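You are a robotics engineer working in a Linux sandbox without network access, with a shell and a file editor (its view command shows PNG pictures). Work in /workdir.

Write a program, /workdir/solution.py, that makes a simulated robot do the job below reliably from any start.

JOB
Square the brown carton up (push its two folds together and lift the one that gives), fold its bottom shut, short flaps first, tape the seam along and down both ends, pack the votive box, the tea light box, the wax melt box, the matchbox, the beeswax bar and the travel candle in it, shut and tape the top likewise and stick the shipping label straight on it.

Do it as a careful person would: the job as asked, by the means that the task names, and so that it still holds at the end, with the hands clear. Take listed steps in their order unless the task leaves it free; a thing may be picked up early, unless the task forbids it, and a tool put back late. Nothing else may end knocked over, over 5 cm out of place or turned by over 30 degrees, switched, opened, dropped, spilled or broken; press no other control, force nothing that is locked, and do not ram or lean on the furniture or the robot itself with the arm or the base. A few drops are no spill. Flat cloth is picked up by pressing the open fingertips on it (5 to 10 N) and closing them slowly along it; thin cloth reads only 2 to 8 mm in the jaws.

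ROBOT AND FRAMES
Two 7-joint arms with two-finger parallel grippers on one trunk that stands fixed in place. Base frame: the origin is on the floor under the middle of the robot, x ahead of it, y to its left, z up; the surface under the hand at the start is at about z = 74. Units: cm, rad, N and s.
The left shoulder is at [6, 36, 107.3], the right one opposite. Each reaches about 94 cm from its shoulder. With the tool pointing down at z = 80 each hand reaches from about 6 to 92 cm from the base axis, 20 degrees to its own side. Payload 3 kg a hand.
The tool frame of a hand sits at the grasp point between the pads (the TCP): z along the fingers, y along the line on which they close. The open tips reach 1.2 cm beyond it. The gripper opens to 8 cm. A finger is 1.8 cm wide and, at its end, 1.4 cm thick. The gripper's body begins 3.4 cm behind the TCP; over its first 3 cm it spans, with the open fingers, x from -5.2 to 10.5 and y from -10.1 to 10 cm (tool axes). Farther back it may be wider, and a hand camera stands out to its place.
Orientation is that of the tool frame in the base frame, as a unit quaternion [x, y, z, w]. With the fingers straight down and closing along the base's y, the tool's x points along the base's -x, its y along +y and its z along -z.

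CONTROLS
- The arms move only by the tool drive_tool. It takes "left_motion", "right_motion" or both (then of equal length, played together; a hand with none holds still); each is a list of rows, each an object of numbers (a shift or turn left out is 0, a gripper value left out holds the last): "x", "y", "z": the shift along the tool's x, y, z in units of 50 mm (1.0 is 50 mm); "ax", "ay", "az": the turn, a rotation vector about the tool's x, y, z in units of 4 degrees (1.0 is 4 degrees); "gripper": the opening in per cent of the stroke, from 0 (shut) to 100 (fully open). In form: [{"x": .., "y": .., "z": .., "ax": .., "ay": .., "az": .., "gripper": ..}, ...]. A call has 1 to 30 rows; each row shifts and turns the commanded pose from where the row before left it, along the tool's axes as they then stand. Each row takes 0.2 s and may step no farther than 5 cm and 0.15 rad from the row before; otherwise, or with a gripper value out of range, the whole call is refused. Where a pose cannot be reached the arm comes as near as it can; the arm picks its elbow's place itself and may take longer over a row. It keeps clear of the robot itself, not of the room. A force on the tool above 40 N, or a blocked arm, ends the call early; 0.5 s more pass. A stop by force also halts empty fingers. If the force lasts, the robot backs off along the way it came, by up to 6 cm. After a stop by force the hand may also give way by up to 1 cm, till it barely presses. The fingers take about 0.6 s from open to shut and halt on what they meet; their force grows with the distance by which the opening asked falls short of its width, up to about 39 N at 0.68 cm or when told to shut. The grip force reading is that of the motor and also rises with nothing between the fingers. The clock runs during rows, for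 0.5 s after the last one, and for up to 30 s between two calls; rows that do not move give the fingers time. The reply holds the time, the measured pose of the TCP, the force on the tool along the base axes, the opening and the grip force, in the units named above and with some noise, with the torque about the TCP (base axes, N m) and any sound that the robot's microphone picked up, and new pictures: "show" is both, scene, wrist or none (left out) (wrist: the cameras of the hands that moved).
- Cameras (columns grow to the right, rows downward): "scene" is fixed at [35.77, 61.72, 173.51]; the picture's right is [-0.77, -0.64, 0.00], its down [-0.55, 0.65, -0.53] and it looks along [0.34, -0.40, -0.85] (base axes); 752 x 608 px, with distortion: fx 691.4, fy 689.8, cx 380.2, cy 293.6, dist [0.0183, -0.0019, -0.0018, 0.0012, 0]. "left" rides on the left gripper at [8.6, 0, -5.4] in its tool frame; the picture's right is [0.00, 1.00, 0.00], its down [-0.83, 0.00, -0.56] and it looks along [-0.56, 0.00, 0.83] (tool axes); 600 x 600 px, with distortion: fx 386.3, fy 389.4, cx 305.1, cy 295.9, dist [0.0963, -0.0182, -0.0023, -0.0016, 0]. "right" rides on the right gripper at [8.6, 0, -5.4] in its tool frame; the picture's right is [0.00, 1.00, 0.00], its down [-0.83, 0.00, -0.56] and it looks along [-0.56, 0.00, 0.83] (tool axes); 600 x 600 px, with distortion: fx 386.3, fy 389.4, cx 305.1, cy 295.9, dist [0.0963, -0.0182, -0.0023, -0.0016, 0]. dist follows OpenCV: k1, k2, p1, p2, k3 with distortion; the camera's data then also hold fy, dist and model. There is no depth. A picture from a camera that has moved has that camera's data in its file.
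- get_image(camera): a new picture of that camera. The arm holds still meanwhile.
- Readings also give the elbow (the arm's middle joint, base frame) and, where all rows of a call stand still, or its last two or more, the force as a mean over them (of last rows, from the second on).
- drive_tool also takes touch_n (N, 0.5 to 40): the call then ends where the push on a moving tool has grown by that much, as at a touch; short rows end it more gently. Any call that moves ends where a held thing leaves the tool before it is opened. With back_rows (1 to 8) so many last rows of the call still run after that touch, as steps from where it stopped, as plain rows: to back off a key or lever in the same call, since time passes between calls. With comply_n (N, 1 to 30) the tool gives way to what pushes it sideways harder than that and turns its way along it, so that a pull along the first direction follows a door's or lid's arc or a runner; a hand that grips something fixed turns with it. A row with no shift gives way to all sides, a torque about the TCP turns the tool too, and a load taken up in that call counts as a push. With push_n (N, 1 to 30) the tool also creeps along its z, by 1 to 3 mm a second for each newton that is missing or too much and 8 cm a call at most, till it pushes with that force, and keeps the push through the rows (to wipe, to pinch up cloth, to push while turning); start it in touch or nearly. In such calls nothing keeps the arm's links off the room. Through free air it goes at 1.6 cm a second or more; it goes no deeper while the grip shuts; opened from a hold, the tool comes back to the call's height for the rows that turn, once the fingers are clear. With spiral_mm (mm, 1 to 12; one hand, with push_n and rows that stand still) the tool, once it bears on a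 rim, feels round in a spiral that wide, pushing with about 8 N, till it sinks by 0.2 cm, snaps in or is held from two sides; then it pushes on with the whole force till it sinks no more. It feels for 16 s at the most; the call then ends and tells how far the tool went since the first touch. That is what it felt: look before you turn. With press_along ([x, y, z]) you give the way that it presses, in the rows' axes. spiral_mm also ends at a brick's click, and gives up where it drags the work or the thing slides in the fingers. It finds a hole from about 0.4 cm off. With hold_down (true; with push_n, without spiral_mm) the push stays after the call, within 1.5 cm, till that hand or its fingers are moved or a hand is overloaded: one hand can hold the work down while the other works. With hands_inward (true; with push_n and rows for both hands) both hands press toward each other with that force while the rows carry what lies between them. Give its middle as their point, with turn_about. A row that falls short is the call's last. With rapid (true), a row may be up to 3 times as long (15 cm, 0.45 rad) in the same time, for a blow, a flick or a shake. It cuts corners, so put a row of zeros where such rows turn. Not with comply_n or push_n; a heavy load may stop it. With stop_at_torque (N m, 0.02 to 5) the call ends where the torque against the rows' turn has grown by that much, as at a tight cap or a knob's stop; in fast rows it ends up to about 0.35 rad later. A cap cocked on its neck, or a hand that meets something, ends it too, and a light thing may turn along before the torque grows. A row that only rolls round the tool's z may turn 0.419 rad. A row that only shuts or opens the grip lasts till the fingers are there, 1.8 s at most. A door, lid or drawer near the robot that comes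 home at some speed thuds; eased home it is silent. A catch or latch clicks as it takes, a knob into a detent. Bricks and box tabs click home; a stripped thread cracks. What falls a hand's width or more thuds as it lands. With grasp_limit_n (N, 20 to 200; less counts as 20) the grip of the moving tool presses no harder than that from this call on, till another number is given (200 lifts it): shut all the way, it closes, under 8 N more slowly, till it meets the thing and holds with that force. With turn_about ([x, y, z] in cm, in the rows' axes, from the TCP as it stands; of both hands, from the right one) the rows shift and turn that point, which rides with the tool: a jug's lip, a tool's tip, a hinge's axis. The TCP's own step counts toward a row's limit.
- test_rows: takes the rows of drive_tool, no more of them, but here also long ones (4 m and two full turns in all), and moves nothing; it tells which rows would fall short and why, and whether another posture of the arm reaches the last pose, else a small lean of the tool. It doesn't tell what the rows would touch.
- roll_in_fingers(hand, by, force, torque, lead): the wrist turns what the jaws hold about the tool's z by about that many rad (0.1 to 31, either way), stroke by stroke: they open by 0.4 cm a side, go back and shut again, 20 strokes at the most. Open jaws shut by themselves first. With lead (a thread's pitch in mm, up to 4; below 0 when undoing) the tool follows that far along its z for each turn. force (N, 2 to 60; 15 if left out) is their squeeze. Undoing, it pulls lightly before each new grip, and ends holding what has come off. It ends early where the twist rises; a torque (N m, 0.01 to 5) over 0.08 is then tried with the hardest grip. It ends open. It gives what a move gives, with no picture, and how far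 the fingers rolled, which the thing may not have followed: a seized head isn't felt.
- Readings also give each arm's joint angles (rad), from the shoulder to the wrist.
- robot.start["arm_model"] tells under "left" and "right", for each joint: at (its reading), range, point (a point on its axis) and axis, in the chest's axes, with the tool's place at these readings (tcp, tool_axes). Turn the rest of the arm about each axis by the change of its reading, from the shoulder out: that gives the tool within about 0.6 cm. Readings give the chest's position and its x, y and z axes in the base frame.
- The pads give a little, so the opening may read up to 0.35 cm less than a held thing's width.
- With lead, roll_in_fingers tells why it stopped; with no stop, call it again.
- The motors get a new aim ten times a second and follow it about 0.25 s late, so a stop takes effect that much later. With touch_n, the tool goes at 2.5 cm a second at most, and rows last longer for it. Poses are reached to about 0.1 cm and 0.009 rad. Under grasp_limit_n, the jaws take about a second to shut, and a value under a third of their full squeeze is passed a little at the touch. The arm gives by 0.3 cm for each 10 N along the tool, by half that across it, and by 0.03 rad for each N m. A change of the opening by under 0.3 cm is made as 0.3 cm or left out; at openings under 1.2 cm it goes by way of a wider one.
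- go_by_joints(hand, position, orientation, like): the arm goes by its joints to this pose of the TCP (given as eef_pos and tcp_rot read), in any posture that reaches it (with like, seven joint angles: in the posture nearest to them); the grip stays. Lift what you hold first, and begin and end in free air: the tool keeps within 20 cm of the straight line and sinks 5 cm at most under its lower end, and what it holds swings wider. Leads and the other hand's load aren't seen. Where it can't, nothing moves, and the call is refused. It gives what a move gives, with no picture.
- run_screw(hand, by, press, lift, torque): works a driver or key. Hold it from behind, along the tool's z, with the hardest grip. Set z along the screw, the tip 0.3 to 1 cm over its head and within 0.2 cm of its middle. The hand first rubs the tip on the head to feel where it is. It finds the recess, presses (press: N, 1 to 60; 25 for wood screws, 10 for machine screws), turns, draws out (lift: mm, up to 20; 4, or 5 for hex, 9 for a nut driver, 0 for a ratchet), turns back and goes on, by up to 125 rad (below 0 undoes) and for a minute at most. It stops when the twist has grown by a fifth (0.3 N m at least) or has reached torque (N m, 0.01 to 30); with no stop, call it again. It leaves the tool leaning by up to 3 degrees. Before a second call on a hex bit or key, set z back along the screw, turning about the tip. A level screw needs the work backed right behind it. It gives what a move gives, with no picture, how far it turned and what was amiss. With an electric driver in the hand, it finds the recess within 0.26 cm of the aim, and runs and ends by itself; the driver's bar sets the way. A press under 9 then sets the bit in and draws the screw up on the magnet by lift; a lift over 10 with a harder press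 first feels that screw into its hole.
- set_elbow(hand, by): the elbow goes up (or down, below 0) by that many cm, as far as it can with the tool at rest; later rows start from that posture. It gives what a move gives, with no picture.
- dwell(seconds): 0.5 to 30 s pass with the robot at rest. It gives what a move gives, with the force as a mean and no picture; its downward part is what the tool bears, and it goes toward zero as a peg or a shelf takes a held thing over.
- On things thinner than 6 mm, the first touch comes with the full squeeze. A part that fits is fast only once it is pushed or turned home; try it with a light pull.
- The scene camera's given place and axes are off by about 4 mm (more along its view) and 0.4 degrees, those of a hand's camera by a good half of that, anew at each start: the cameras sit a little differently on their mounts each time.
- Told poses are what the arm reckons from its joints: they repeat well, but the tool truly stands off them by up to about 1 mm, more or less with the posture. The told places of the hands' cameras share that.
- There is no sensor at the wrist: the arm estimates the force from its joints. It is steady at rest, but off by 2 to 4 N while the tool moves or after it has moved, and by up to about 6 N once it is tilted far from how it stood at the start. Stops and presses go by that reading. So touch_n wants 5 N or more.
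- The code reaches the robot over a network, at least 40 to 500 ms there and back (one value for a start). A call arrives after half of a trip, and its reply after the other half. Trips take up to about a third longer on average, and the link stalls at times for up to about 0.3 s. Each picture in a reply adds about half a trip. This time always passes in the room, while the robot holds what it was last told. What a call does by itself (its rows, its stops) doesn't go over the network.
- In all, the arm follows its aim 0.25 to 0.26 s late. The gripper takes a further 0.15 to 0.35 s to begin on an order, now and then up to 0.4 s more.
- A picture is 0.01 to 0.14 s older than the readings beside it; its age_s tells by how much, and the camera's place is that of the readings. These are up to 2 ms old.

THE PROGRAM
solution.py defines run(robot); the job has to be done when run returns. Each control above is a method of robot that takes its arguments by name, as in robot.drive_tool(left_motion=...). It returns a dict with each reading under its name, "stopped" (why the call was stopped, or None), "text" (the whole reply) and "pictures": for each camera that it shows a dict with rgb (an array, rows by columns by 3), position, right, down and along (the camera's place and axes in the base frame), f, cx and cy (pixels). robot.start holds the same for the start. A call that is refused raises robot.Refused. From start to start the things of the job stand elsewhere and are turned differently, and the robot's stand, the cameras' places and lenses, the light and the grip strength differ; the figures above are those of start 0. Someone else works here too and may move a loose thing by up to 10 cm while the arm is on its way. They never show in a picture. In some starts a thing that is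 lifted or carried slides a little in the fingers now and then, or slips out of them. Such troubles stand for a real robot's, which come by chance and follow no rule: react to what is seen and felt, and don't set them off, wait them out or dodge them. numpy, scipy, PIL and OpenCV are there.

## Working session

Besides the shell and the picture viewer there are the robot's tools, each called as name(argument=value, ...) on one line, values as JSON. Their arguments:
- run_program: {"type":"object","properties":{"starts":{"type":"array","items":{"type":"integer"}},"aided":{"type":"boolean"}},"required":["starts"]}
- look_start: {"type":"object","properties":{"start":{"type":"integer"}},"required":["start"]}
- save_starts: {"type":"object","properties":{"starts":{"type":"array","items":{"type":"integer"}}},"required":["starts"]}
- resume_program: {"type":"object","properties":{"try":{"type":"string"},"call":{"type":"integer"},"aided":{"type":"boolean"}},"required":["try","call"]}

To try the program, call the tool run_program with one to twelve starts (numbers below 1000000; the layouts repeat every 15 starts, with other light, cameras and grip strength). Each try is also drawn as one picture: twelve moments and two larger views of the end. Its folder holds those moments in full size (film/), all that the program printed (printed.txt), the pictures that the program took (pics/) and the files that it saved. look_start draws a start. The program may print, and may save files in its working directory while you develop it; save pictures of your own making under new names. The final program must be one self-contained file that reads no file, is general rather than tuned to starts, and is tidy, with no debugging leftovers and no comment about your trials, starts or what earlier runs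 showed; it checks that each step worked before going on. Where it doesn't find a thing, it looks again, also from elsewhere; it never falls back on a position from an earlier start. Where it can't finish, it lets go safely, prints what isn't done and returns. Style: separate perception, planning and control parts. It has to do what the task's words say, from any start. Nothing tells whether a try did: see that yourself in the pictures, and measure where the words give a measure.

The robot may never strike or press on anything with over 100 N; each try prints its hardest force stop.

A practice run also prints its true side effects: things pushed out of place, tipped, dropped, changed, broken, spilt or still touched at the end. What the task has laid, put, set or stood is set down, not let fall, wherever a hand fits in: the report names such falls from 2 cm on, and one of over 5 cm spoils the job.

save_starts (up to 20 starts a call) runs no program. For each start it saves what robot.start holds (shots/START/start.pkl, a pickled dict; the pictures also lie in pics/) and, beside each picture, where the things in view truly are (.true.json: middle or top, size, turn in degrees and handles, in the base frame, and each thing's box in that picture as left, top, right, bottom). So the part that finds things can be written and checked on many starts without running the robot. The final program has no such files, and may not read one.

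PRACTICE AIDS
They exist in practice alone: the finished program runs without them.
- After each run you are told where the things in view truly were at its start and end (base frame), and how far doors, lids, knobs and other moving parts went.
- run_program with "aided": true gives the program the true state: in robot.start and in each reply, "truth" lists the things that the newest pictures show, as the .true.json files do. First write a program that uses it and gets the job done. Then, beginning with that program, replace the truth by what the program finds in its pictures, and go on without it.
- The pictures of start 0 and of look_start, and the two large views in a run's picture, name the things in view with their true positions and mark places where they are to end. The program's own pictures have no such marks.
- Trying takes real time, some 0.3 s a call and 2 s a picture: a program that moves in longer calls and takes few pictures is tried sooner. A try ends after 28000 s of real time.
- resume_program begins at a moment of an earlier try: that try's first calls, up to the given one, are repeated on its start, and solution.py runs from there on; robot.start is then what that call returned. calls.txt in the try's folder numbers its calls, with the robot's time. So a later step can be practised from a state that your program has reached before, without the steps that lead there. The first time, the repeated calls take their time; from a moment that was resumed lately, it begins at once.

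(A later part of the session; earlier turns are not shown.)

```bash
cd /workdir/dev; sed -n 330,669p d_control.py
```

```text
    arms.move(RIGHT, *map(rolled, sweep(right, 50, 5)))
    ready = straddle(left).shifted(1.8 * e2)
    arms.move(LEFT, hold.shifted(12 * Z), ready.shifted(8 * Z))
    arms.move(RIGHT, *map(rolled, sweep(50, 73, 5)))
    arms.move(LEFT, ready, step=2)
    arms.move(LEFT, *map(straddle, sweep(left - 5, 72, 5)))
    arms.set_jaw(RIGHT, 1.6)
    arms.shift(RIGHT, -6 * e1, step=1.5)
    arms.move(LEFT, *map(straddle, (78, 85, 90)))
    level = Pose(arms.aim[RIGHT].p - 12 * e2 + 4 * Z, pinch.R)
    arms.move(RIGHT, level, Pose(level.p + 4 * e1 - 12 * e2 + 6 * Z, rot(e2, -40) @ tool_axes(-Z, -e2)))
    leaning = arms.aim[LEFT]
    arms.press(LEFT, [leaning.turned(e2, tilt - 18, leaning.at(0, 0, TIP)).shifted(0.9 * (abs(sin(tilt)) - sin(18)) * Z)
                      for tilt in sweep(18, -29, 4)], 12, -Z)
    arms.press(LEFT, [arms.aim[LEFT]] * 8, 25, -Z, hold_down=True)


def hold_seam(arms, top):
    """Hold down long flaps that already lie shut."""
    e1, e2, _ = top.R.T
    hold = Pose.placing([0, 0, TIP], top.at(-2, 0, 0.2), rot(e2, -29) @ tool_axes(-Z, -e1), 8)
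    arms.swing({LEFT: [hold.shifted(15 * Z), hold.shifted(3 * Z)]})
    arms.move(LEFT, hold, step=0.7)
    arms.press(LEFT, [arms.aim[LEFT]] * 8, 25, -Z, hold_down=True)


def hold_left_flap(arms, top):
    """Take the left hand off the seam and hold the carton down beside it."""
    e1, e2, _ = top.R.T
    side = Pose.placing([0.9, 0, TIP], top.at(0, 6.3, 0), rot(e1, -35) @ tool_axes(-Z, e2), 8)
    lifted = arms.aim[LEFT].shifted(4 * Z)
    arms.move(LEFT, lifted, step=0.7)
    arms.travel({LEFT: [lifted.shifted(14 * e2 + 2 * Z), side.shifted(10 * e2 + 6 * Z), side.shifted(3 * Z)]})
    arms.move(LEFT, side.shifted(0.2 * Z), step=0.7)
    arms.press(LEFT, [arms.aim[LEFT]] * 8, 22, -Z, hold_down=True)


def renew_hold(arms):
    """An overload of either hand ends the left hand's push on the carton."""
    if arms.force(LEFT)[2] < 14:
        say("renew")  #D
        arms.press(LEFT, [arms.aim[LEFT]] * 8, 23, -Z, hold_down=True)


class Taping:
    """One strip from the gun in the right hand: up the far wall, along the seam toward the robot, down the near wall.

    The gun rips as tape pays out and snaps as it is cut. It twists in the jaws if pressed hard, so its pressure is
    set by how far the hand is told into the card, and it passes both corners with room to spare.
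    """

    END, TAIL = LONG / 2 + CARD, 5.0
    START = END + ROLLER_RADIUS + 2.5, -TAIL - 0.2, 87

    def __init__(self, arms, top):
        self.arms, self.top, self.grip, self.handle, self.attached = arms, top, GUN_GRASP, arms.jaw(RIGHT), False
        self.e1, self.e2, self.free, self.snaps = top.R[:, 0], top.R[:, 1], 0.0, 0

    def gun(self, along, height, slope, twist=0):
        """The hand that has the roller at a place, or presses it toward the robot from there by a twist of the jaws."""
        hand = gun_frame(self.top.at(along, 0, height), -self.e1, slope) * self.grip
        return hand.turned(self.e2, twist, hand.p)

    def roller(self):
        return self.top.local((self.arms.pose(RIGHT) * self.grip.inverse()).p)

    def twisting(self):
        """The torque with which the far wall pushes the roller back."""
        return self.free - self.arms.torque(RIGHT) @ self.e2

    def roll(self, *stations, **options):
        """Take the roller through places as for `gun`; gives whether tape paid out on the way."""
        self.arms.move(RIGHT, *[self.gun(*station) for station in stations], **options)
        return self.listen(*stations[-1][3:])

    def listen(self, twist=0):
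        tlog(self, "")  #D
        sounds = [sound for sound in self.arms.heard() if sound in ("rip", "snap")]
        self.attached = sounds[-1] == "rip" if sounds else self.attached
        self.snaps += sounds.count("snap")
        if abs(self.arms.jaw(RIGHT) - self.handle) > 0.3 + twist / 20:
            raise Failed("the gun has turned in the fingers")
        return "rip" in sounds

    def approach(self):
        """Raise the gun about its heavy head, which would sag in the fingers if lifted level, and carry it low to the far wall."""
        arms, start = self.arms, self.gun(*self.START)
        low = carried_low(Pose(start.p - 4 * self.e2, rot(self.e1, -40) @ start.R), self.grip, 1.0)
        arms.move(RIGHT, *gun_turn(arms.aim[RIGHT], low.R, self.grip, 0.3), step=2.5, turn=5)
        arms.travel({RIGHT: [beside(self.top, low), low, start]}, step=2.5)

    def allow_for(self, slide):
        """Go on with the gun as it now sits in the fingers, unless that is too far off."""
        if abs(slide[0]) > 1.5 or abs(slide[3]) > 10:
            raise Failed("the gun has slid in the fingers")
        if abs(slide[0]) > 0.5 or abs(slide[3]) > 2.5:
            self.grip = gun_grip(slide)
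            self.arms.travel({RIGHT: [self.gun(*self.START)]}, step=1.5)

    def finish(self):
        """Lay the rest of the strip; gives whether it is all in one piece."""
        self.along_seam()
        self.down_near_wall()
        whole = not self.snaps
        self.cut()
        return whole

    def up_far_wall(self):
        arms, wall, low = self.arms, self.END + ROLLER_RADIUS, -self.TAIL - 0.2
        self.roll((wall + 1.2, low, 87), step=0.7)
        self.free = arms.torque(RIGHT) @ self.e2
        for along in sweep(wall + 1.2, wall - 2.4, 0.3):
            if self.roll((along, low, 87)) or self.twisting() > 0.3:
                break
        else:
            raise Failed("the roller does not meet the far wall")
        say("|touch")  #D
        # Jaws bear more the farther they are twisted on the handle, which makes up for a weak grip.
        along, least = along - 1.0, np.clip(1.1 * (30 - arms.grip_force(RIGHT)), 0, 12)
        for twist in (least, least + 2, least + 4):
            self.roll((along, low + 0.3 + (twist - least) / 12, 87, twist), step=0.3, turn=1.5)
            if self.attached:
                break
        self.roll((along, low + 1.2, 87, twist), step=0.4)
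        self.snaps = 0
        if not self.roll((along, -0.7, 87, twist), (along, -0.1, 87), (along, ROLLER_RADIUS + 0.8, 87), step=0.5, turn=2):
            raise Failed("no tape was laid on the far wall")

    def over_far_corner(self):
        """Set the roller on the top, and give where. The gun may have slid and turned in the jaws on its way up the wall."""
        for clearance, landing in zip((0.8, 1.6, 2.4, 3.2, 4.0), self.END - np.array([1.0, 1.6, 2.2, 2.6, 3.0])):
            self.arms.move(RIGHT, *[self.gun(along, ROLLER_RADIUS + clearance, 87) for along in (self.roller()[0], landing + 0.2)], step=0.4)
            say(f"c{self.twisting():.1f}", end=" ")  #D
            if self.twisting() < 0.45:
                self.arms.follow({RIGHT: [self.gun(landing, ROLLER_RADIUS - 0.3, 87)]}, step=0.3, touch_n=12)
                self.listen()
                if self.twisting() < 0.55:
                    return landing
        raise Failed("the roller is caught on the far corner")

    def along_seam(self):
        say("|top")  #D
        landing = self.over_far_corner()
        for along, slope in ((landing - 0.3, 87), (landing - 1.1, 88), (5, 95)):
            self.roll((along, self.roller()[2] - 0.3, slope), step=0.6)
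        # The roller now bears on the top, whose height is known: that tells where the handle really sits in the jaws.
        self.grip = self.grip.shifted((ROLLER_RADIUS - 0.05 - self.roller()[2]) * X)
        hold_left_flap(self.arms, self.top)
        height = ROLLER_RADIUS - 0.4
        if not self.roll((0, height, 80), (-5, height, 80), (1 - self.END, height, 70), step=0.6):
            raise Failed("no tape was laid along the seam")

    def down_near_wall(self):
        say("|near")  #D
        arms, clear, height = self.arms, -self.END - ROLLER_RADIUS - 1.0, ROLLER_RADIUS - 0.2
        self.roll((-self.END - 0.4, height, 68), (clear, height, 65), step=0.4)
        self.roll(*[(clear, 0.2, slope) for slope in sweep(65, 0, 5)], (clear, -0.5, 0))
        for firmer in (0.15, 0.45, 0.75):
            free = arms.force(RIGHT) @ self.e1  #D
            arms.follow({RIGHT: [self.gun(clear + 2.6, -1.5, 0)]}, step=0.12, touch_n=9)
            self.listen()
            say(f"P{free - arms.force(RIGHT) @ self.e1:.0f}", end=" ")  #D
            if self.roller()[2] > -0.3:
                raise Failed("the roller is caught on the near corner")
            pressed = arms.aim[RIGHT].shifted(firmer * self.e1)
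            arms.move(RIGHT, pressed.shifted(-0.4 * Z), pressed.shifted((-self.TAIL - self.roller()[2]) * Z), step=0.5)
            say(f"P{free - arms.force(RIGHT) @ self.e1:.0f}", end=" ")  #D
            if self.listen():
                return
            self.roll((clear, -self.TAIL, 0), (clear, -0.5, 0), step=1)
        raise Failed("no tape was laid on the near wall")

    def cut(self):
        """Tip the gun about its roller till the blade crosses the taut tape."""
        say("|cut")  #D
        arms = self.arms
        axle = (arms.aim[RIGHT] * self.grip.inverse()).p
        for turn in (30, 10, 10, 5, 5, 5, 5, 5):
            if not self.attached:
                break
            arms.move(RIGHT, *[arms.aim[RIGHT].turned(self.e2, angle, axle).shifted(-angle / 200 * Z) for angle in sweep(0, turn, 3)])
            self.listen()
        if self.attached:
            raise Failed("the tape was not cut")
        arms.shift(RIGHT, -4 * self.e1, step=0.8)
        arms.forget_aim(RIGHT)


def take_gun(arms, grasp):
    arms.move(RIGHT, grasp.shifted(4 * Z), grasp.shifted(2 * Z), step=1.5)
    arms.ease(RIGHT, grasp, 0.35)
    arms.set_jaw(RIGHT, 0)
    if not 1.7 < arms.jaw(RIGHT) < 2.7:
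        raise Failed("the fingers did not close on the gun's handle")


def return_gun(arms, place, grip, top):
    """Carry the gun round the right side of the carton to just over its place."""
    way = gun_turn(gun_grasp(place, grip), arms.aim[RIGHT].R, grip, 4.5)
    arms.travel({RIGHT: [beside(top, arms.aim[RIGHT].shifted(Z)), *way[::-1]]}, step=2.5, turn=5)


def slide_gun(arms, way):
    """Press the open fingertips on the gun's roll and take it along over the table."""
    arms.swing({RIGHT: [way[0].backed(26), way[0].backed(3)]})
    arms.follow({RIGHT: [way[0].shifted(-0.5 * Z)]}, step=0.3, touch_n=9)
    if arms.pose(RIGHT).p[2] > way[0].p[2] + 1:
        raise Failed("the fingers did not come down on the gun's roll")
    arms.press(RIGHT, [arms.aim[RIGHT]] * 8, 20, -Z)
    for first in range(1, len(way), 9):
        arms.press(RIGHT, [pose.at_height(arms.aim[RIGHT].p[2]) for pose in way[first:first + 9]], 20, -Z, step=0.8, turn=3)
    arms.shift(RIGHT, 6 * Z, step=1.5)


def lay_gun_down(arms, grasp):
    arms.move(RIGHT, grasp.shifted(2.5 * Z), step=1)
    arms.follow({RIGHT: [grasp.shifted(-0.3 * Z)]}, step=0.3, touch_n=10)
    say(f"gun{arms.pose(RIGHT).p[2] - grasp.p[2]:.1f}")  #D
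    arms.set_jaw(RIGHT, 6)
    arms.shift(RIGHT, 8 * Z)


def turn_over(arms, carton, station, confirm):
    """Clamp the long walls and roll the carton onto its taped bottom.

    Fingertips hold only where they lie nearly flat on the wall; a hand that is pitched down more merely backs it.
    """
    depth, half = 8.4, SHORT / 2 + CARD
    start, end = carton.top.shifted(-(depth + 0.15) * Z), station.shifted((depth - 0.1) * Z)

    def hands(axle, roll, left_pitch, right_pitch, play=-0.6):
        e1, e2, upper = axle.R[:, 0], axle.R[:, 1], 0.9 * Z
        left, right = tool_axes(-e2, Z), rot(e2, roll) @ tool_axes(e2, -Z)
        return {hand: Pose.placing(upper @ R + [0, 0, TIP], axle.p + SIDE[hand] * (half + play) * e2 + upper, rot(e1, SIDE[hand] * pitch) @ R, jaw)
                for hand, R, pitch, jaw in ((LEFT, left, left_pitch, 0), (RIGHT, right, right_pitch, 8))}

    def ways(*stages):
        return {hand: [hands(*stage)[hand] for stage in stages] for hand in HANDS}

    for hand in HANDS:
        arms.jump(hand, Pose(start.at(-2, 23 * SIDE[hand], 24), DOWN if hand == LEFT else tool_axes(-Z, -Y)))
    arms.travel({hand: [pose.shifted(14 * Z), pose.shifted(5 * Z)] for hand, pose in hands(start, 0, 8, 42, 4).items()})
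    confirm()
    arms.travel(ways((start, 0, 8, 42, 3)))
    arms.drive(ways((start, 0, 8, 42)), step=0.5)
    up, over = start.at_height(TABLE + 23), end.at_height(TABLE + 23)
    arms.drive(ways((up, 0, 8, 42)), step=1.5)
    arms.drive(ways(*[(up, 0, 8, pitch) for pitch in sweep(42, 0, 4)], *[(up, 0, pitch, 0) for pitch in sweep(8, 25, 4)]))
    arms.drive(ways(*[(between(up, over, roll / 180), roll, 25, 0) for roll in sweep(0, 180, 5)], (over, 180, 25, 4), (over, 180, 25, 9)))
    arms.drive(ways((end.shifted(2 * Z), 180, 25, 9)), step=1.5)
    arms.drive(ways((end, 180, 25, 9)), step=0.4)
    arms.drive(ways((end, 180, 25, 9, 3)), step=0.6)
    arms.drive(ways((end.shifted(26 * Z), 180, 25, 25, 12)))


def flare_long_flaps(arms, carton, confirm):
    """Bend the long flaps far out, so that they stay clear of the hand that packs."""
    rim, (e1, e2, _) = carton.rim, carton.rim.R.T
    first = {LEFT: -max(carton.flaps[LEFT_FLAP], 3) - 10, RIGHT: -max(carton.flaps[RIGHT_FLAP], 3) - 10}

    def touch(hand, bend):
        side = SIDE[hand]
        R = rot(e1, -side * 15) @ tool_axes(-Z, side * e2)
        return on_flap(rim.at(0, side * (SHORT / 2 + CARD), 0), side * e2, R, max(bend, first[hand]), 6)

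    ready = {hand: touch(hand, first[hand]) for hand in HANDS}
    arms.swing({hand: [pose.shifted(12 * Z + 8 * SIDE[hand] * e2), pose.shifted(5 * Z)] for hand, pose in ready.items()})
    confirm()
    arms.drive({hand: [pose] for hand, pose in ready.items()}, step=1.5)
    arms.drive({hand: [touch(hand, bend) for bend in (*sweep(min(first.values()), 115, 5), *sweep(115, 50, 6))] for hand in HANDS})
    arms.drive({hand: [arms.aim[hand].shifted(10 * Z)] for hand in HANDS})


def holds(arms, name):
    return arms.jaw(LEFT) > min(SIZE[name]) - 0.5 and arms.grip_force(LEFT) > 5


def grasp_good(arms, name, grasp):
    """Close on the good from the hover, and lift it off the table."""
    arms.move(LEFT, grasp.backed(5), step=1.5)
    arms.ease(LEFT, grasp, 0.7)
    arms.set_jaw(LEFT, 0, grasp_limit_n=20)
    if not holds(arms, name) or arms.jaw(LEFT) > grasp.jaw - 0.5:
        raise Failed(f"the fingers did not close on the {name}")
    arms.shift(LEFT, 3 * Z + unit(SHOULDER[LEFT] - grasp.p), step=1)


def set_down(arms, name, goal, feel=True):
    """Lower the held good till it bears on what is under it, and let it go."""
    arms.travel({LEFT: [goal.at_height(min(arms.aim[LEFT].p[2], goal.p[2] + 4.5))]}, step=2)
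    if not holds(arms, name):
        raise Failed(f"the {name} slipped out of the fingers")
    if not arms.follow({LEFT: [goal.shifted(0.5 * Z)]}, step=0.4, touch_n=10) and feel:
        arms.follow({LEFT: [goal.shifted(-0.8 * Z)]}, step=0.12, touch_n=7)
    if arms.pose(LEFT).p[2] > goal.p[2] + 1.2:
        say(f"high{arms.pose(LEFT).p[2] - goal.p[2]:.1f}")  #D
        arms.press(LEFT, [arms.aim[LEFT]] * 12, 14, -Z)
    say(f"{name[:3]}{arms.pose(LEFT).p[2] - goal.p[2]:.1f}")  #D
    arms.set_jaw(LEFT, arms.jaw(LEFT) + 1.5)


def push_aside(arms, floor):
    """Push the box just set down to the right wall, where the hand has no room to set it."""
    R = arms.aim[LEFT].R
    start, end = Pose(floor.at(0, 5.0, 4.2), R), Pose(floor.at(0, 1.2, 4.2), R)
    arms.move(LEFT, start.shifted(2.5 * Z).opened(0), start, step=1)
    arms.move(LEFT, end, step=0.5)
    arms.move(LEFT, end.shifted(floor.R[:, 1] + Z), end.shifted(floor.R[:, 1] + 5 * Z), step=1)


def take_label(arms, label):
    """Pinch the label's free end and peel it off the feeder."""
    forward, pinch = label.R[:, 0], label_pinch(label)
    arms.travel({RIGHT: [pinch.shifted(-5 * forward - 0.5 * Z)]})
    arms.move(RIGHT, pinch.shifted(-0.5 * Z), pinch, step=1)
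    arms.set_jaw(RIGHT, 0)
    rep(arms, "label")  #D
    arms.shift(RIGHT, -2 * forward + 2 * Z, step=0.4)
    arms.shift(RIGHT, -5 * forward + 14 * Z, step=1)


def stick_label(arms, place, lowest):
    """Set the label's far end on the carton, lay it down toward the robot, and slide the finger out from under it."""
    e1, first = place.R[:, 0], laying_pose(place, 58)
    arms.travel({RIGHT: [first.shifted(6 * Z).opened(0), first.shifted(Z)]}, step=2.5)
    arms.move(RIGHT, first, step=0.4)
    arms.move(RIGHT, *[laying_pose(place, slope) for slope in (*sweep(58, 30, 3), *sweep(30, lowest, 1.5), 14.5)])
    arms.move(RIGHT, *[arms.aim[RIGHT].shifted(0.25 * Z).opened(1.6)] * 2)
    arms.shift(RIGHT, -4.5 * e1, step=0.3)
    arms.shift(RIGHT, -3 * e1 + 8 * Z, step=1)


def smooth_label(arms, label):
    """Stroke the label down from end to end with the shut fingertips."""
    e1 = label.R[:, 0]
    start = Pose.placing([0.9, 0, TIP], label.at(LABEL_LENGTH / 2 - 1.5, -1, 0), rot(e1, 20) @ label_axes(e1, 90), 0)
    arms.travel({RIGHT: [start.shifted(8 * Z), start.shifted(0.6 * Z)]})
    arms.press(RIGHT, [arms.aim[RIGHT]] * 6, 8, -Z)
    arms.press(RIGHT, [arms.aim[RIGHT].shifted((3 - LABEL_LENGTH) * e1)], 8, -Z, step=0.4)
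    arms.shift(RIGHT, 6 * Z, step=1.5)
```

```bash
cd /workdir/runs; ls 098_start80 | head -30; ls 098_start80/film; cat ../dev/last.py; cat ../dev/t_tail.py; cat ../dev/t_goods.py; cat ../dev/t_tow2.py
```

```text
calls.txt
film
film.png
log.txt
pics
printed.txt
solution.py
state0.pkl
state115.pkl
state12.pkl
state33.pkl
state95.pkl
v003r.pkl
v005r.pkl
v008l.pkl
v010l.pkl
v012l.pkl
v016l.pkl
v024l.pkl
v033l.pkl
v035l.pkl
v037r.pkl
v045l.pkl
v047r.pkl
v049l.pkl
v050r.pkl
v067l.pkl
v071r.pkl
v073l.pkl
v074r.pkl
00_0s.png
01_48s.png
02_73s.png
03_113s.png
04_146s.png
05_208s.png
06_265s.png
07_368s.png
08_459s.png
09_637s.png
10_748s.png
11_875s.png
"""last.py RUN n1 n2 ... [cols w]: montage of kept views"""
from tv import *
run=sys.argv[1]; fs=sorted(glob.glob(f'/workdir/runs/{run}*/v*.pkl')); print([f.split('/')[-1][1:-4] for f in fs] if len(fs)<40 else '')
sel=[f for k in sys.argv[2].split(',') for f in ([fs[int(k[1:])]] if k[0]=='i' else [g for g in fs if g.split('/')[-1][1:4]==k.zfill(3)])]
ims=[]
for f in sel:
    r,h,w=pickle.load(open(f,'rb')); ims.append(np.ascontiguousarray(r['pictures'][h]['rgb'][...,::-1]))
show(ims,*map(int,sys.argv[3:]))
import pickle,glob,re,sys
from b_see import *
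from dbg2 import unplain
def profile(view,top,end):
    def sat(y,z):
        x=end*(LONG/2+CARD); patch=view.draw([top.carry(box((x,y-0.8,z-0.25),(x,y+0.8,z+0.25)))])&~view.hidden
        return np.median(view.saturation[patch]) if patch.any() else np.nan
    return [sat(0,-d)-max(sat(5,-d),sat(-5,-d)) for d in np.arange(1,9.1,1)], sat(0,-2)
for run in sorted(glob.glob('/workdir/runs/'+sys.argv[1]+'*')):
    for f in glob.glob(run+'/what*.pkl'):
        if pickle.load(open(f,'rb')) in ('put the tape gun aside','stick the label on'):
            n=int(re.findall(r'what(\d+)',f)[0]); S=unplain(pickle.load(open(f'{run}/state{n}.pkl','rb')))
            for h in 'lr':
                g=[v for v in sorted(glob.glob(f'{run}/v*{h}.pkl')) if int(v[-8:-5])<=n][-1]
                v=View(*pickle.load(open(g,'rb'))); end=1 if v.camera.p[0]>70 else -1
                p,s=profile(v,S['carton'].top,end); print(run[-2:],n,h,end,int(S['carton'].upright),f'{s:.2f}',' '.join(f'{100*x:3.0f}' for x in p))
import pickle,glob,sys,re
import b_see, b_old
from dbg2 import unplain
from c_plan import *
k=int(sys.argv[1]); runs=sorted(glob.glob('/workdir/runs/09[56]_start*'))[k::2]
tot={'old':[0,0,0],'new':[0,0,0]}
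for run in runs:
    st={pickle.load(open(f,'rb')):int(re.findall(r'what(\d+)',f)[0]) for f in sorted(glob.glob(run+'/what*.pkl'),key=lambda f:-int(re.findall(r'what(\d+)',f)[0]))}
    for f in sorted(glob.glob(run+'/v*l.pkl')):
        n=int(f[-8:-5])
        covers=[]
        if n<=st.get('square the carton up',0): s0=st['square the carton up']
        elif st.get('pack the goods',9999)+16<n<st.get('shut and tape the top',9999): s0=st['pack the goods']
        else: continue
        S=unplain(pickle.load(open(f'{run}/state{s0}.pkl','rb')))
        covers=[S['gun'].carry(p) for p in GUN_PARTS]+(S['carton'].with_flaps(0,-58).parts() if isinstance(S['carton'],StandingCarton) else [])
        r,h,w=pickle.load(open(f,'rb'))
        if r['left_gripper_width']<7.8 or r['left_eef_pos'][2]>98: continue
        T=r['truth']; T={t['name']:t for t in (T['things'] if isinstance(T,dict) else T)}
        names=[m for m in SLOTS if m in T and T[m]['centre'][1]>12 and abs(T[m]['centre'][2]-74-SIZE[m][2]/2)<0.2]
        if not names: continue
        for tag,mod in (('new',b_see),):
            known={m:Pose.level(*(np.array(T[m]['centre'][:2])+np.random.normal(0,0.25,2)),74,T[m]['yaw']+np.random.normal(0,2)) for m in names}
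            found=mod.find_goods(mod.View(r,h,w),names,covers,known)
            for m,p in found.items():
                e=np.linalg.norm((p.p-T[m]['centre'])[:2]); a=0 if m==CANDLE else abs(wrap(p.yaw-T[m]['yaw'],90 if m==VOTIVE else 180))
                bad=e>0.7 or a>7; tot[tag][int(bad)]+=1
                if bad: print(run[-11:],n,tag,m,round(e,1),round(a),flush=True)
            tot[tag][2]+=len(names)-len(found)
print(tot)
import time,sys
from c_plan import *
from layouts import truth
rng=np.random.default_rng(int(sys.argv[1])); tot=ok=0
for k in range(int(sys.argv[1]),15,4):
    T=truth(k)
    if 'red tape gun' not in T or 'shipping label' not in T: continue
    g=T['red tape gun']; l=T['shipping label']
    place=Pose.level(*g['centre'],g['yaw']); feeder=Pose.level(*l['centre'],l['yaw']+90).carry(FEEDER)
    st=plan_station(place,cloud([place.carry(p) for p in GUN_PARTS])); out=[]
    for up in (False,True):
        c=StandingCarton(up,st.p[0]+0.5,st.p[1]-1,-5,90,90,90,90,90)
        hold=Pose.placing([0,0,TIP],c.top.at(-2,0,0.2),rot(Y,-29)@tool_axes(-Z,-X),8)
        obs=cloud([*c.parts(),feeder,BACK_OF_TABLE,*[hold.carry(box(*b)) for b in hand_boxes(8)]]); tree=cKDTree(cloud([*c.parts(),feeder])); n=0
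        for _ in range(80):
            if n==4: break
            if n<1: gun=Pose.level(rng.uniform(82,89),rng.uniform(-25,-5),GUN_LEVEL,rng.uniform(-60,-10))
            elif n<3: gun=Pose.level(rng.uniform(78,88),rng.uniform(-3,10),GUN_LEVEL,rng.uniform(-135,-55))
            else: gun=Pose.level(rng.uniform(78,88),rng.uniform(10,22),GUN_LEVEL,rng.uniform(-135,-55))
            if tree.query(cloud([gun.carry(p) for p in GUN_PARTS]))[0].min()<0.6: continue
            n+=1; t=time.time(); s=f'({gun.p[0]:.0f},{gun.p[1]:.0f},{gun.yaw:.0f})'; tot+=1; worst=9
            for it in range(6):
                if gun.apart(place)<3: s=s+f'ok{it}' +('' if worst>0.45 else f'w{worst:.1f}'); ok+=1; break
                poses=plan_slide(gun,place,obs); way=sliding_way(poses,obs)
                if len(way)<2: s+='NOWAY'; break
                worst=min(worst,*(tree.query(cloud([q.carry(p) for p in GUN_PARTS]))[0].min() for q in poses[1:len(way)]))
                gun=poses[len(way)-1]
            else: s+='FAIL'
            out.append(s+(f' {time.time()-t:.0f}s' if time.time()-t>20 else ''))
        print(k,up,' '.join(out),flush=True); out=[]
print(ok,tot)
```

```bash
cd /workdir/dev; sed -n 1,391p b_see.py | sed -n '1,215p'
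```

```text
from a_core import *  #D


# ======================================================================================================================
# Perception: colour masks from the hand cameras, and silhouettes of the models fitted to them
# ======================================================================================================================

# Range of hue and least saturation, once the table has been balanced to grey.
COLOUR = {TEA: (195, 228, 0.2), VOTIVE: (250, 295, 0.17), WAX: (100, 160, 0.17), MATCHES: (-18, 16, 0.3),
          BEESWAX: (34, 58, 0.55), CANDLE: (34, 58, 0.55), "card": (20, 46, 0.3), "tape": (16, 38, 0.67),
          "red": (-18, 16, 0.5), "handle": (-18, 9, 0.5)}


def reported_pose(reply, hand):
    return Pose(reply[hand + "_eef_pos"], Rotation.from_quat(reply[hand + "_tcp_rot"]).as_matrix())


def grown(mask, pixels):
    """The mask dilated by so many pixels, or eroded where that is below zero."""
    kernel = cv2.getStructuringElement(cv2.MORPH_ELLIPSE, (2 * abs(pixels) + 1,) * 2)
    return (cv2.dilate if pixels > 0 else cv2.erode)(mask.astype(np.uint8), kernel) > 0


def blobs(mask, least=60):
    """Convex outlines of the mask's connected parts, largest first."""
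    contours = cv2.findContours(mask.astype(np.uint8), cv2.RETR_EXTERNAL, cv2.CHAIN_APPROX_SIMPLE)[0]
    return [cv2.convexHull(c) for c in sorted(contours, key=cv2.contourArea, reverse=True) if cv2.contourArea(c) > least]


class View:
    """One picture of a hand camera, undistorted and balanced against the table's colour `white`."""

    def __init__(self, reply, hand, white=None):
        picture = reply["pictures"][hand]
        self.lens = np.array([[picture["f"], 0, picture["cx"]], [0, picture.get("fy", picture["f"]), picture["cy"]], [0, 0, 1]])
        self.camera = Pose(picture["position"], np.column_stack([picture[axis] for axis in ("right", "down", "along")]))
        rgb = cv2.undistort(np.ascontiguousarray(picture["rgb"]), self.lens, np.array(picture.get("dist", [0] * 5), float))
        rgb = cv2.GaussianBlur(rgb.astype(np.float32), (0, 0), 1.0)
        self.shape = rgb.shape[:2]
        self.pixels = np.dstack(np.meshgrid(np.arange(self.shape[1]), np.arange(self.shape[0])))
        self.ground = self.on_level(self.pixels, TABLE)
        frame = np.pad(np.zeros(np.subtract(self.shape, 8), bool), 4, constant_values=True)
        self.hidden = frame | grown(self.draw([part for h in HANDS for part in self._robot_parts(reply, h, h == hand)]), 7)
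        self.white = self._table_colour(rgb) if white is None else white
        self.rgb = (rgb / self.white).astype(np.float32)
        hue, self.saturation, self.value = cv2.split(cv2.cvtColor(self.rgb, cv2.COLOR_RGB2HSV))
        self.hue = (hue + 40) % 360 - 40

    @staticmethod
    def _robot_parts(reply, hand, own):
        pose, boxes = reported_pose(reply, hand), hand_boxes(reply[hand + "_gripper_width"])
        if own:
            return [pose.carry(box(*corners)) for corners in boxes[3:]]
        link = box((-7, -7, -7), (7, 7, 7))
        forearm = np.vstack([pose.at(0, 0, -21) + link, reply[hand + "_elbow"] + link])
        return [pose.carry(box(*corners)) for corners in (*boxes, ((-5, -5, -26), (5, 5, -11)))] + [forearm]

    def _table_colour(self, rgb):
        greyish = rgb.min(axis=2) > 0.7 * rgb.max(axis=2)
        return np.median(rgb[self.over_table(TABLE) & greyish & ~self.hidden], axis=0)

    def project(self, points):
        local = self.camera.local(points)
        depth = np.maximum(local[:, 2], 1.0)
        return local[:, :2] / depth[:, None] * self.lens.diagonal()[:2] + self.lens[:2, 2], depth

    def on_level(self, pixels, z):
        """Where the rays through the pixels meet a level plane."""
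        plane = (np.asarray(pixels, float) - self.lens[:2, 2]) / self.lens.diagonal()[:2]
        rays = plane @ self.camera.R[:, :2].T + self.camera.R[:, 2]
        return self.camera.p + rays * (z - self.camera.p[2]) / np.minimum(rays[..., 2:], -0.02)

    def over_table(self, z):
        """The pixels that show the working part of the table, for things of about that height."""
        x, y = np.moveaxis(self.on_level(self.pixels, z)[..., :2], -1, 0)
        return (self.ground[..., 0] > TABLE_EDGE - 3) & (x < 98) & (y > -62) & (y < 78)

    def fill(self, outlines):
        mask = np.zeros(self.shape, np.uint8)
        for outline in outlines:
            cv2.fillConvexPoly(mask, cv2.convexHull(np.round(outline).astype(np.int32)), 1)
        return mask > 0

    def draw(self, parts):
        return self.fill([self.project(part)[0] for part in parts if self.camera.local(part)[:, 2].max() > 1])

    def colour(self, name):
        low, high, saturation = COLOUR[name]
        return (self.hue > low) & (self.hue < high) & (self.saturation > saturation) & (self.value > 0.06)

    def middle(self, mask, z):
        return self.on_level(self.pixels[mask].mean(axis=0), z)


class Sighting:
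    """The mask of a thing in a view, with each pixel's signed distance from the mask's edge."""

    def __init__(self, view, mask, hidden=False):
        self.view, self.mask, self.hidden = view, mask, view.hidden | hidden
        outside, inside = (cv2.distanceTransform(m.astype(np.uint8), cv2.DIST_L2, 5) for m in (~mask, mask))
        self.field = cv2.GaussianBlur(np.clip(outside - inside + mask - 0.5, -150, 150).astype(np.float32), (0, 0), 1.0)

    def outline(self, parts):
        """Visible points of the parts' silhouette, as weights on their corners."""
        corners = self.view.project(np.vstack(parts))[0]
        weights, first = [], 0
        for part in parts:
            hull = first + cv2.convexHull(corners[first:first + len(part)].astype(np.float32), returnPoints=False).ravel()
            for a, b in zip(hull, np.roll(hull, 1)):
                count = min(int(np.linalg.norm(corners[a] - corners[b]) / 7 + 0.7), 200)
                shares = (np.arange(count) + 0.5) / max(count, 1)
                weights.append(np.zeros((count, len(corners))))
                weights[-1][:, a], weights[-1][:, b] = shares, 1 - shares
            first += len(part)
        weights = np.vstack(weights)
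        unseen = self.hidden | grown(self.view.draw(parts), -2)
        column, row = np.clip(np.round(weights @ corners), 0, np.subtract(self.view.shape[::-1], 1)).astype(int).T
        return weights[~unseen[row, column]]

    def overlap(self, parts):
        """How well the parts cover the mask where both can be seen, from 0 to 1."""
        drawn, seen = self.view.draw(parts), ~self.hidden
        return (drawn & self.mask & seen).sum() / (((drawn | self.mask) & seen).sum() + 1)

    def in_sight(self, part):
        """1 where most of the part can be seen, and less where less of it can."""
        whole = cv2.contourArea(cv2.convexHull(self.view.project(part)[0].astype(np.float32))) + 1
        return min((self.view.draw([part]) & ~self.hidden).sum() / whole / 0.7, 1)

    def misses(self, parts, outline):
        """How far outside the mask each point of the outline lies, in cm."""
        corners, depth = self.view.project(np.vstack(parts))
        pixels = map_coordinates(self.field, (outline @ corners).T[::-1], output=float, order=1, mode="nearest")
        return pixels * (outline @ depth) / self.view.lens[0, 0]


def fit(model, guess, spread, sightings, scales=(2.5, 1.0, 0.4, 0.15)):
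    """The values near `guess` for which the silhouette of model(values) fits best, and the share of it that fits."""
    guess, spread = np.array(guess, float), np.array(spread, float)
    values = guess

    def misses(trial):
        parts = model(trial)
        return np.concatenate([sighting.misses(parts, outline) for sighting, outline in zip(sightings, outlines)])

    def residuals(change):
        miss = misses(guess + change * spread)
        return scale * np.r_[np.sign(miss) * np.sqrt(np.log1p((miss / scale) ** 2)), 1.5 * change]

    for scale in scales:
        outlines = [sighting.outline(model(values)) for sighting in sightings]
        if sum(map(len, outlines)) < 12:
            return guess, 0.0
        values = guess + spread * least_squares(residuals, (values - guess) / spread, max_nfev=12, ftol=1e-4).x
    return values, float(np.mean(np.abs(misses(values)) < 0.35))


def best_fit(model, guesses, spread, sightings, enough=0.85):
    """Fit from one guess after the other, until one fits well enough."""
    best = guesses[0], 0.0
    for guess in guesses:
        best = max(best, fit(model, guess, spread, sightings), key=lambda result: result[1])
        if best[1] > enough:
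            break
    return best


def find_table_end(view):
    """The y at which the table ends on the left: the first sharp line that runs away from the robot, or the view's end."""
    ys = np.arange(48, 86, 0.5)
    points = np.array([[x, y, TABLE] for y in ys for x in range(55, 92)])
    column, row = np.clip(np.round(view.project(points)[0]), 0, np.subtract(view.shape[::-1], 1)).astype(int).T
    colours = np.log(view.rgb[row, column] + 0.05).reshape(len(ys), -1, 3)
    seen = ~view.hidden[row, column].reshape(len(ys), -1)
    for k in range(len(ys) - 3):
        steps = np.abs(colours[k + 3] - colours[k]).max(axis=1)[seen[k] & seen[k + 3]]
        if len(steps) < 12 or np.percentile(steps, 30) > 0.1:
            return ys[k + 2]
    return ys[-1]


def card_sighting(view, covers):
    """Card and the tape on it. The floor has about the same colour, so outlines against it are left out, as against `covers`."""
    mask = grown(grown(view.colour("card"), -1), 3)
    return Sighting(view, grown(mask, -2), (view.ground[..., 0] < TABLE_EDGE) | grown(view.draw(covers), 4))


def nearby(values):
    """A guess, and others around it for a thing that may have been moved."""
    offsets = [(0, 0, 0)] + [(7 * cos(a), 7 * sin(a), 0) for a in range(0, 360, 60)] + [(0, 0, -20), (0, 0, 20)]
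    return [np.r_[np.add(values[:3], offset), values[3:]] for offset in offsets]


def find_flat_carton(view):
    """A first guess of the flat carton from the largest patch of plain card."""
    x, y, _ = np.moveaxis(view.ground, -1, 0)
    plain = view.colour("card") & ~view.colour("tape") & (x > TABLE_EDGE) & (np.abs(y) < 55) & view.over_table(TABLE)
    patches = blobs(grown(grown(grown(grown(plain, -1), 4), -8), 5), 5000)
    if not patches:
        return None
    (x, y), (width, height), angle = cv2.minAreaRect(view.on_level(patches[0][:, 0], TABLE + 1)[:, :2].astype(np.float32))
    yaw = wrap(angle + (90 if width > height else 0), 180)
    return LyingCarton(*(np.array([x, y]) - (LONG - SHORT) / 2 * heading(yaw + 90)[:2]), yaw, 2)


def fit_lying_carton(views, guess, covers=(), flat=False):
    sightings = [card_sighting(view, covers) for view in views]
    guesses = nearby(guess.values)
    guesses[1:1] = [[*guess.values[:3], skew] for skew in (() if flat else (2, 25, 50, 85))]
    values, quality = best_fit(lambda v: LyingCarton(*v).parts(), guesses, [6, 6, 15, 0.1 if flat else 20], sightings, 0.72)
    return LyingCarton(*values), quality


def fit_standing_carton(views, guess, covers=()):
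    sightings = [card_sighting(view, covers) for view in views]
```

```bash
cd /workdir/dev; sed -n '215,391p' b_see.py
```

```text
    sightings = [card_sighting(view, covers) for view in views]
    guesses = nearby(guess.values)
    guesses[1:1] = [guess.with_flaps(*flaps).values for flaps in ((0, 0), (78, 0), (78, 40), (90, 90), (78, -58), (0, -58))]
    values, quality = best_fit(lambda v: StandingCarton(guess.upright, *v).parts(), guesses, [6, 6, 15, 4, 12, 12, 12, 12], sightings, 0.7)
    return StandingCarton(guess.upright, *values), quality


def agreement(views, parts, covers):
    """The share of the parts' visible outline that lies on an edge of card; 1 where too little of it shows to tell."""
    sightings = [card_sighting(view, covers) for view in views]
    misses = np.concatenate([sighting.misses(parts, sighting.outline(parts)) for sighting in sightings])
    return float(np.mean(np.abs(misses) < 0.9)) if len(misses) > 25 else 1.0


def seam_taped(views, top):
    """Whether the seam shows the colour of tape from end to end, and the card beside it does not."""
    def share(view, x, y):
        patch = view.draw([top.carry(box((x - 2, y - 1, 0), (x + 2, y + 1, 0)))]) & ~view.hidden
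        return (view.colour("tape") & patch).sum() / max(patch.sum(), 1)

    return any(all(share(view, x, 0) - share(view, x, 5.5) > 0.5 for x in (-8, -4, 0, 4, 8)) for view in views)


def tail_taped(views, top, end):
    """Whether tape runs well down the far end wall (1) or the near one (-1): its colour is deeper than the card's on both sides."""
    x = end * (LONG / 2 + CARD)

    def saturation(view, y, z):
        patch = view.draw([top.carry(box((x, y - 0.8, z - 0.25), (x, y + 0.8, z + 0.25)))]) & ~view.hidden
        return np.median(view.saturation[patch]) if patch.any() else np.nan

    return any(all(saturation(view, 0, z) - saturation(view, y, z) > 0.05 for y in (-5, 5) for z in (-2, -3, -4))
               for view in views if end * top.local(view.camera.p)[0] > abs(x))


def shows_good(view, name, pose):
    """Whether the good's colour shows where it would be at this pose. Glare may hide most of it."""
    patch = view.draw([pose.carry(good_shape(name))]) & ~view.hidden
    return (view.colour(name) & patch).sum() > 0.05 * patch.sum()


def good_masks(view, name, hidden):
    """Patches of a good's colour, with the print and the glare on them filled in."""
    low, high = COLOUR[name][:2]
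    strong = grown(grown(view.colour(name), -1), 1) & ~view.hidden & ~hidden
    pale = (view.hue > low - 8) & (view.hue < high + 8) & (view.saturation > 0.1) & (view.saturation < 0.35) & (view.value > 1.15)
    for outline in blobs(grown(grown(strong | pale | (view.saturation < 0.12) & (view.value > 1.55), 2), -2)):
        mask = view.fill([outline])
        if (mask & strong).sum() > 0.15 * mask.sum():
            yield mask


def fit_good(view, name, covers, known=None):
    """The best fit of the good to each patch of its colour, as (pose, quality); `covers` may hide it.

    A patch that is cut off fits in several ways, so the way that the good is `known` to stand is tried first.
    """
    shape, hidden, found = good_shape(name), view.draw(covers), []

    def model(values):
        return [Pose.level(*values[:2], TABLE, values[2]).carry(shape)]

    def rated(sighting, *guess):
        values, share = fit(model, guess, [3, 3, 90], [sighting], (1.0, 0.5, 0.25, 0.12))
        return sighting.overlap(model(values)) * (1 + share) / 2, *values

    for mask in good_masks(view, name, hidden):
        x, y, _ = view.middle(mask, TABLE + SIZE[name][2] / 2)
        if not (48 < x < 100 and -62 < y < 80 and 0.3 < mask.sum() / (view.draw(model([x, y, 0])).sum() + 1) < 2):
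            continue
        sighting = Sighting(view, mask, hidden)
        fits = [rated(sighting, *known.p[:2], known.yaw)] if known and math.dist(known.p[:2], (x, y)) < 4 else []
        if not fits or fits[0][0] < 0.8:
            fits += [rated(sighting, x, y, yaw) for yaw in {CANDLE: [0], VOTIVE: [0, 45]}.get(name, [0, 60, 120])]
        quality, x, y, yaw = max(fits)
        found.append((Pose.level(x, y, TABLE, yaw), quality * sighting.in_sight(*model([x, y, yaw]))))
    return found


def find_goods(view, names, covers, known):
    """The goods that stand on the table in this view. Two of them share a colour, so each patch goes to the better fit."""
    places = [(quality, name, pose) for name in names for pose, quality in fit_good(view, name, covers, known.get(name)) if quality > 0.62]
    found = {}
    for _, name, pose in sorted(places, key=lambda place: -place[0]):
        if name not in found and all(np.linalg.norm(pose.p - other.p) > 2.8 for other in found.values()):
            found[name] = pose
    return found


def fit_gun(view, guess=None, covers=()):
    """The gun as it lies on its side, and the quality of the fit, which is low unless its handle shows."""
    guesses = [] if guess is None else [[*guess.p[:2], guess.yaw]]
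    reds = [view.middle(view.fill([outline]), GUN_LEVEL + 2) for outline in blobs(view.colour("red") & view.over_table(GUN_LEVEL), 300)[:4]]
    for hub, handle in ((a, b) for a in reds for b in reds if 7 < np.linalg.norm(a - b) < 16):
        yaw = bearing(hub - handle) - 11
        guesses.append([*(hub - rot(Z, yaw) @ GUN_ROLL.mean(axis=0))[:2], yaw])

    def model(values):
        return [Pose.level(*values[:2], GUN_LEVEL, values[2]).carry(part) for part in (GUN_HANDLE, GUN_ROLL)]

    cover = grown(view.draw(covers), 3)
    sighting = Sighting(view, grown(grown(view.colour("red") | view.colour("tape") & ~cover, 2), -2), cover)
    best = None, 0.0
    for start in guesses:
        values, share = fit(model, start, [5, 5, 20], [sighting])
        handle = view.draw(model(values)[:1])
        shown = (handle & view.colour("red")).sum() / (handle.sum() + 1)
        best = max(best, (Pose.level(*values[:2], GUN_LEVEL, values[2]), share * min(shown / 0.4, 1)), key=lambda result: result[1])
        if best[1] > 0.75:
            break
    return best


def held_handle(view, hand):
    """The mask of the handle in the fingers, and whether its end shows: too glossy for colour, that is the first sharp edge."""
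    mask = grown(grown(view.colour("handle"), -2), 2)
    (left, top), (right, _) = view.project(hand.carry(np.array([[0, -1, 0], [0, 1, 0]])))[0].astype(int)
    margin = (right - left) // 4
    colours = np.log(view.rgb[top:-40, left + margin:right - margin].mean(axis=1) + 0.02)
    steps = np.abs(colours[4:] - colours[:-4]).max(axis=1)
    if steps.max() < 0.4:
        return mask, False
    first = np.argmax(steps > 0.55 * steps.max())
    end = top + 2 + first + np.argmax(steps[first:first + 8])
    mask[top:end, left:right], mask[end:] = True, False
    return mask, True


def fit_gun_seat(view, hand, first=None):
    """How the gun sits between the pads, as for gun_grip, and the quality of that fit.

    Once the seat is known from a `first` view, the gun can only slide and turn, and twist the jaws a little.
    """
    middle = GUN_HANDLE.mean(axis=0)
    rounded = np.vstack([middle + (GUN_HANDLE - middle) * scale for scale in ([1, 1, 0.4], [1, 0.7, 0.95])])

    def model(values):
        return [(hand.turned(hand.R[:, 2], values[4], hand.p) * gun_grip(values).inverse()).carry(rounded - ROLLER)]

    def quality(values):
        return red.overlap(model(values))

    mask, end_shows = held_handle(view, hand)
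    red = Sighting(view, mask)
    if first is None:
        guesses, spread = [np.zeros(5)], [3, 0.3, 1, 10, 0.01]
    else:
        guesses = [np.r_[first + [slide, 0, 0, turn], 0] for slide in ([0] if end_shows else [-3, -6]) for turn in (0, -12, 12)]
        spread = [3, 0.1, 0.03, 10, 5]
    best = max((fit(model, guess, spread, [red], (0.5, 0.2, 0.08, 0.03))[0] for guess in guesses), key=quality)
    return best[:4], quality(best)


def fit_label(view, level=LABEL_LEVEL):
    """The label, as the patch of its size that is much whiter than what lies around it."""
    best, whiteness = (None, 0.0), view.value * (1 - view.saturation)

    def model(values):
        return [Pose.level(*values[:2], level, values[2]).carry(LABEL)]

    for brightness in (1.35, 1.2, 1.1, 1.55, 0.95):
        bright = (view.value > brightness) & (view.saturation < 0.22) & view.over_table(level) & ~view.hidden
        for outline in blobs(grown(grown(grown(grown(bright, -1), 1), 6), -6), 1500)[:4]:
            mask = view.fill([outline])
            x, y, _ = view.middle(mask, level)
            size = mask.sum() / (view.draw(model([x, y, 0])).sum() + 1)
            if not 0.6 < size < 1.4 or np.median(whiteness[grown(mask, 8) & ~grown(mask, 3)]) > 0.65 * np.median(whiteness[mask]):
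                continue
            sighting = Sighting(view, mask)
            for yaw in (-30, 30):
                values, share = fit(model, [x, y, yaw], [3, 3, 60], [sighting], (1.0, 0.5, 0.25, 0.12))
                label = Pose.level(*values[:2], level, wrap(values[2], 180))
                quality = share * sighting.overlap(model(values)) * sighting.in_sight(*model(values))
                best = max(best, (label, quality), key=lambda result: result[1])
        if best[1] > 0.85:
            break
    return best
```

```bash
cd /workdir/dev; ls ../runs/098_start80/v1[5-9]*.pkl | xargs -n1 basename | tr '\n' ' '; ./rp last.py 098_start80 155,179,181 3 500; ./rp t_tail.py 098 2>&1 | grep -v Warn | head -60
```

```text
v155r.pkl v157r.pkl v159r.pkl v163r.pkl v169r.pkl v171r.pkl v173r.pkl v175r.pkl v177r.pkl v179r.pkl v181r.pkl v184r.pkl v186r.pkl v188r.pkl v190r.pkl v192r.pkl v194r.pkl v196r.pkl v198r.pkl 
77 200 l 1 0 0.88  20  18  18  20  22  22   9  -3  -3
77 200 r -1 0 0.77  27  23  14  14  17  19  13   0  -4
77 525 l 1 1 0.80  19  21  24  24  24  24  22  21  19
77 525 r -1 1 0.87  23  24  22  23  22  23  31  34  22
78 218 l 1 0 0.88  22  21  22  22  22  14  -1  -2  -4
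78 218 r -1 0 0.70  16  12  12  13  12   3  -0  -0  -1
78 624 l 1 1 0.90  26  26  26  24  24  22  21  19  15
78 624 r -1 1 0.85  28  27  27  26  26  24  26  29  30
79 215 l 1 0 0.88  20  20  20  20  19  17  -3  -2  -1
79 215 r -1 0 0.72  18  14  15  18  20  11   4   0  -0
79 535 l 1 1 0.91  24  24  24  23  23  23  19  18  16
79 535 r -1 1 0.88  29  28  27  26  26  24  23  23  21
81 529 l 1 1 0.92  23  22  22  21  20  21  19  18  17
81 529 r -1 1 0.80  21  22  22  22  21  20  24  26  14
81 231 l 1 0 0.87  15  14  14  15  16  16   0  -5  -5
81 231 r -1 0 0.82  27  25  24  24  16  -2  -5  -6  -5
82 528 l 1 1 0.93  25  25  23  23  22  21  19  17  17
82 528 r -1 1 0.91  27  28  29  26  26  25  22  23  28
82 240 l 1 0 0.90  20  19  19  19  20  20  -0  -1  -3
82 240 r -1 0 0.74  21  14  12  12  13  14   7   1   1
83 220 l 1 0 0.90  19  17  17  18  19   9  -1  -1  -3
83 220 r -1 0 0.78  29  20  17  14  14  18  19  13   3
83 521 l 1 1 0.92  19  19  20  20  19  16  16  13  13
83 521 r -1 1 0.77   5  16  24  25  26  26  24  24  22
84 203 l 1 0 0.90  20  20  21  22  23  19   2   1  -1
84 203 r -1 0 0.69  17   9   9  11  11   8   1  -1  -1
84 540 l 1 1 0.93  24  25  25  23  21  20  19  17  15
84 540 r -1 1 0.89  29  28  28  28  27  24  24  25  28
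85 236 l 1 0 0.93  18  18  18  17  17  18   5  -2  -1
85 236 r -1 0 0.80  25  19  18  18  19  13   2  -2  -4
85 516 l 1 1 0.94  20  19  19  19  18  17  16  13  10
85 516 r -1 1 0.88  22  25  24  21  21  20  21  23  31
86 483 l 1 1 0.91  18  24  22  22  21  21  20  20  17
86 483 r -1 1 0.88  27  27  25  24  22  21  22  32  23
86 200 l 1 0 0.90  24  21  21  20  20  21  15  -1  -1
86 200 r -1 0 0.74  21  14  14  15  16  10   1  -1  -2
87 380 l 1 0 0.90  19  18  18  19  19  19   0  -2  -1
87 380 r -1 0 0.75  19  15  16  19  17   5   0  -1  -2
87 711 l 1 1 0.93  23  23  24  23  21  20  19  17  17
87 711 r -1 1 0.86  28  27  26  25  25  25  30  38  43
88 486 l 1 1 0.93  11  24  24  24  24  23  22  18  17
88 486 r -1 1 0.85  27  26  25  25  23  23  22  24  29
88 206 l 1 0 0.90  14  19  18  19  20  21  19  -3  -3
88 206 r -1 0 0.70  19  13  11  12  10   3  -2  -4  -4
```

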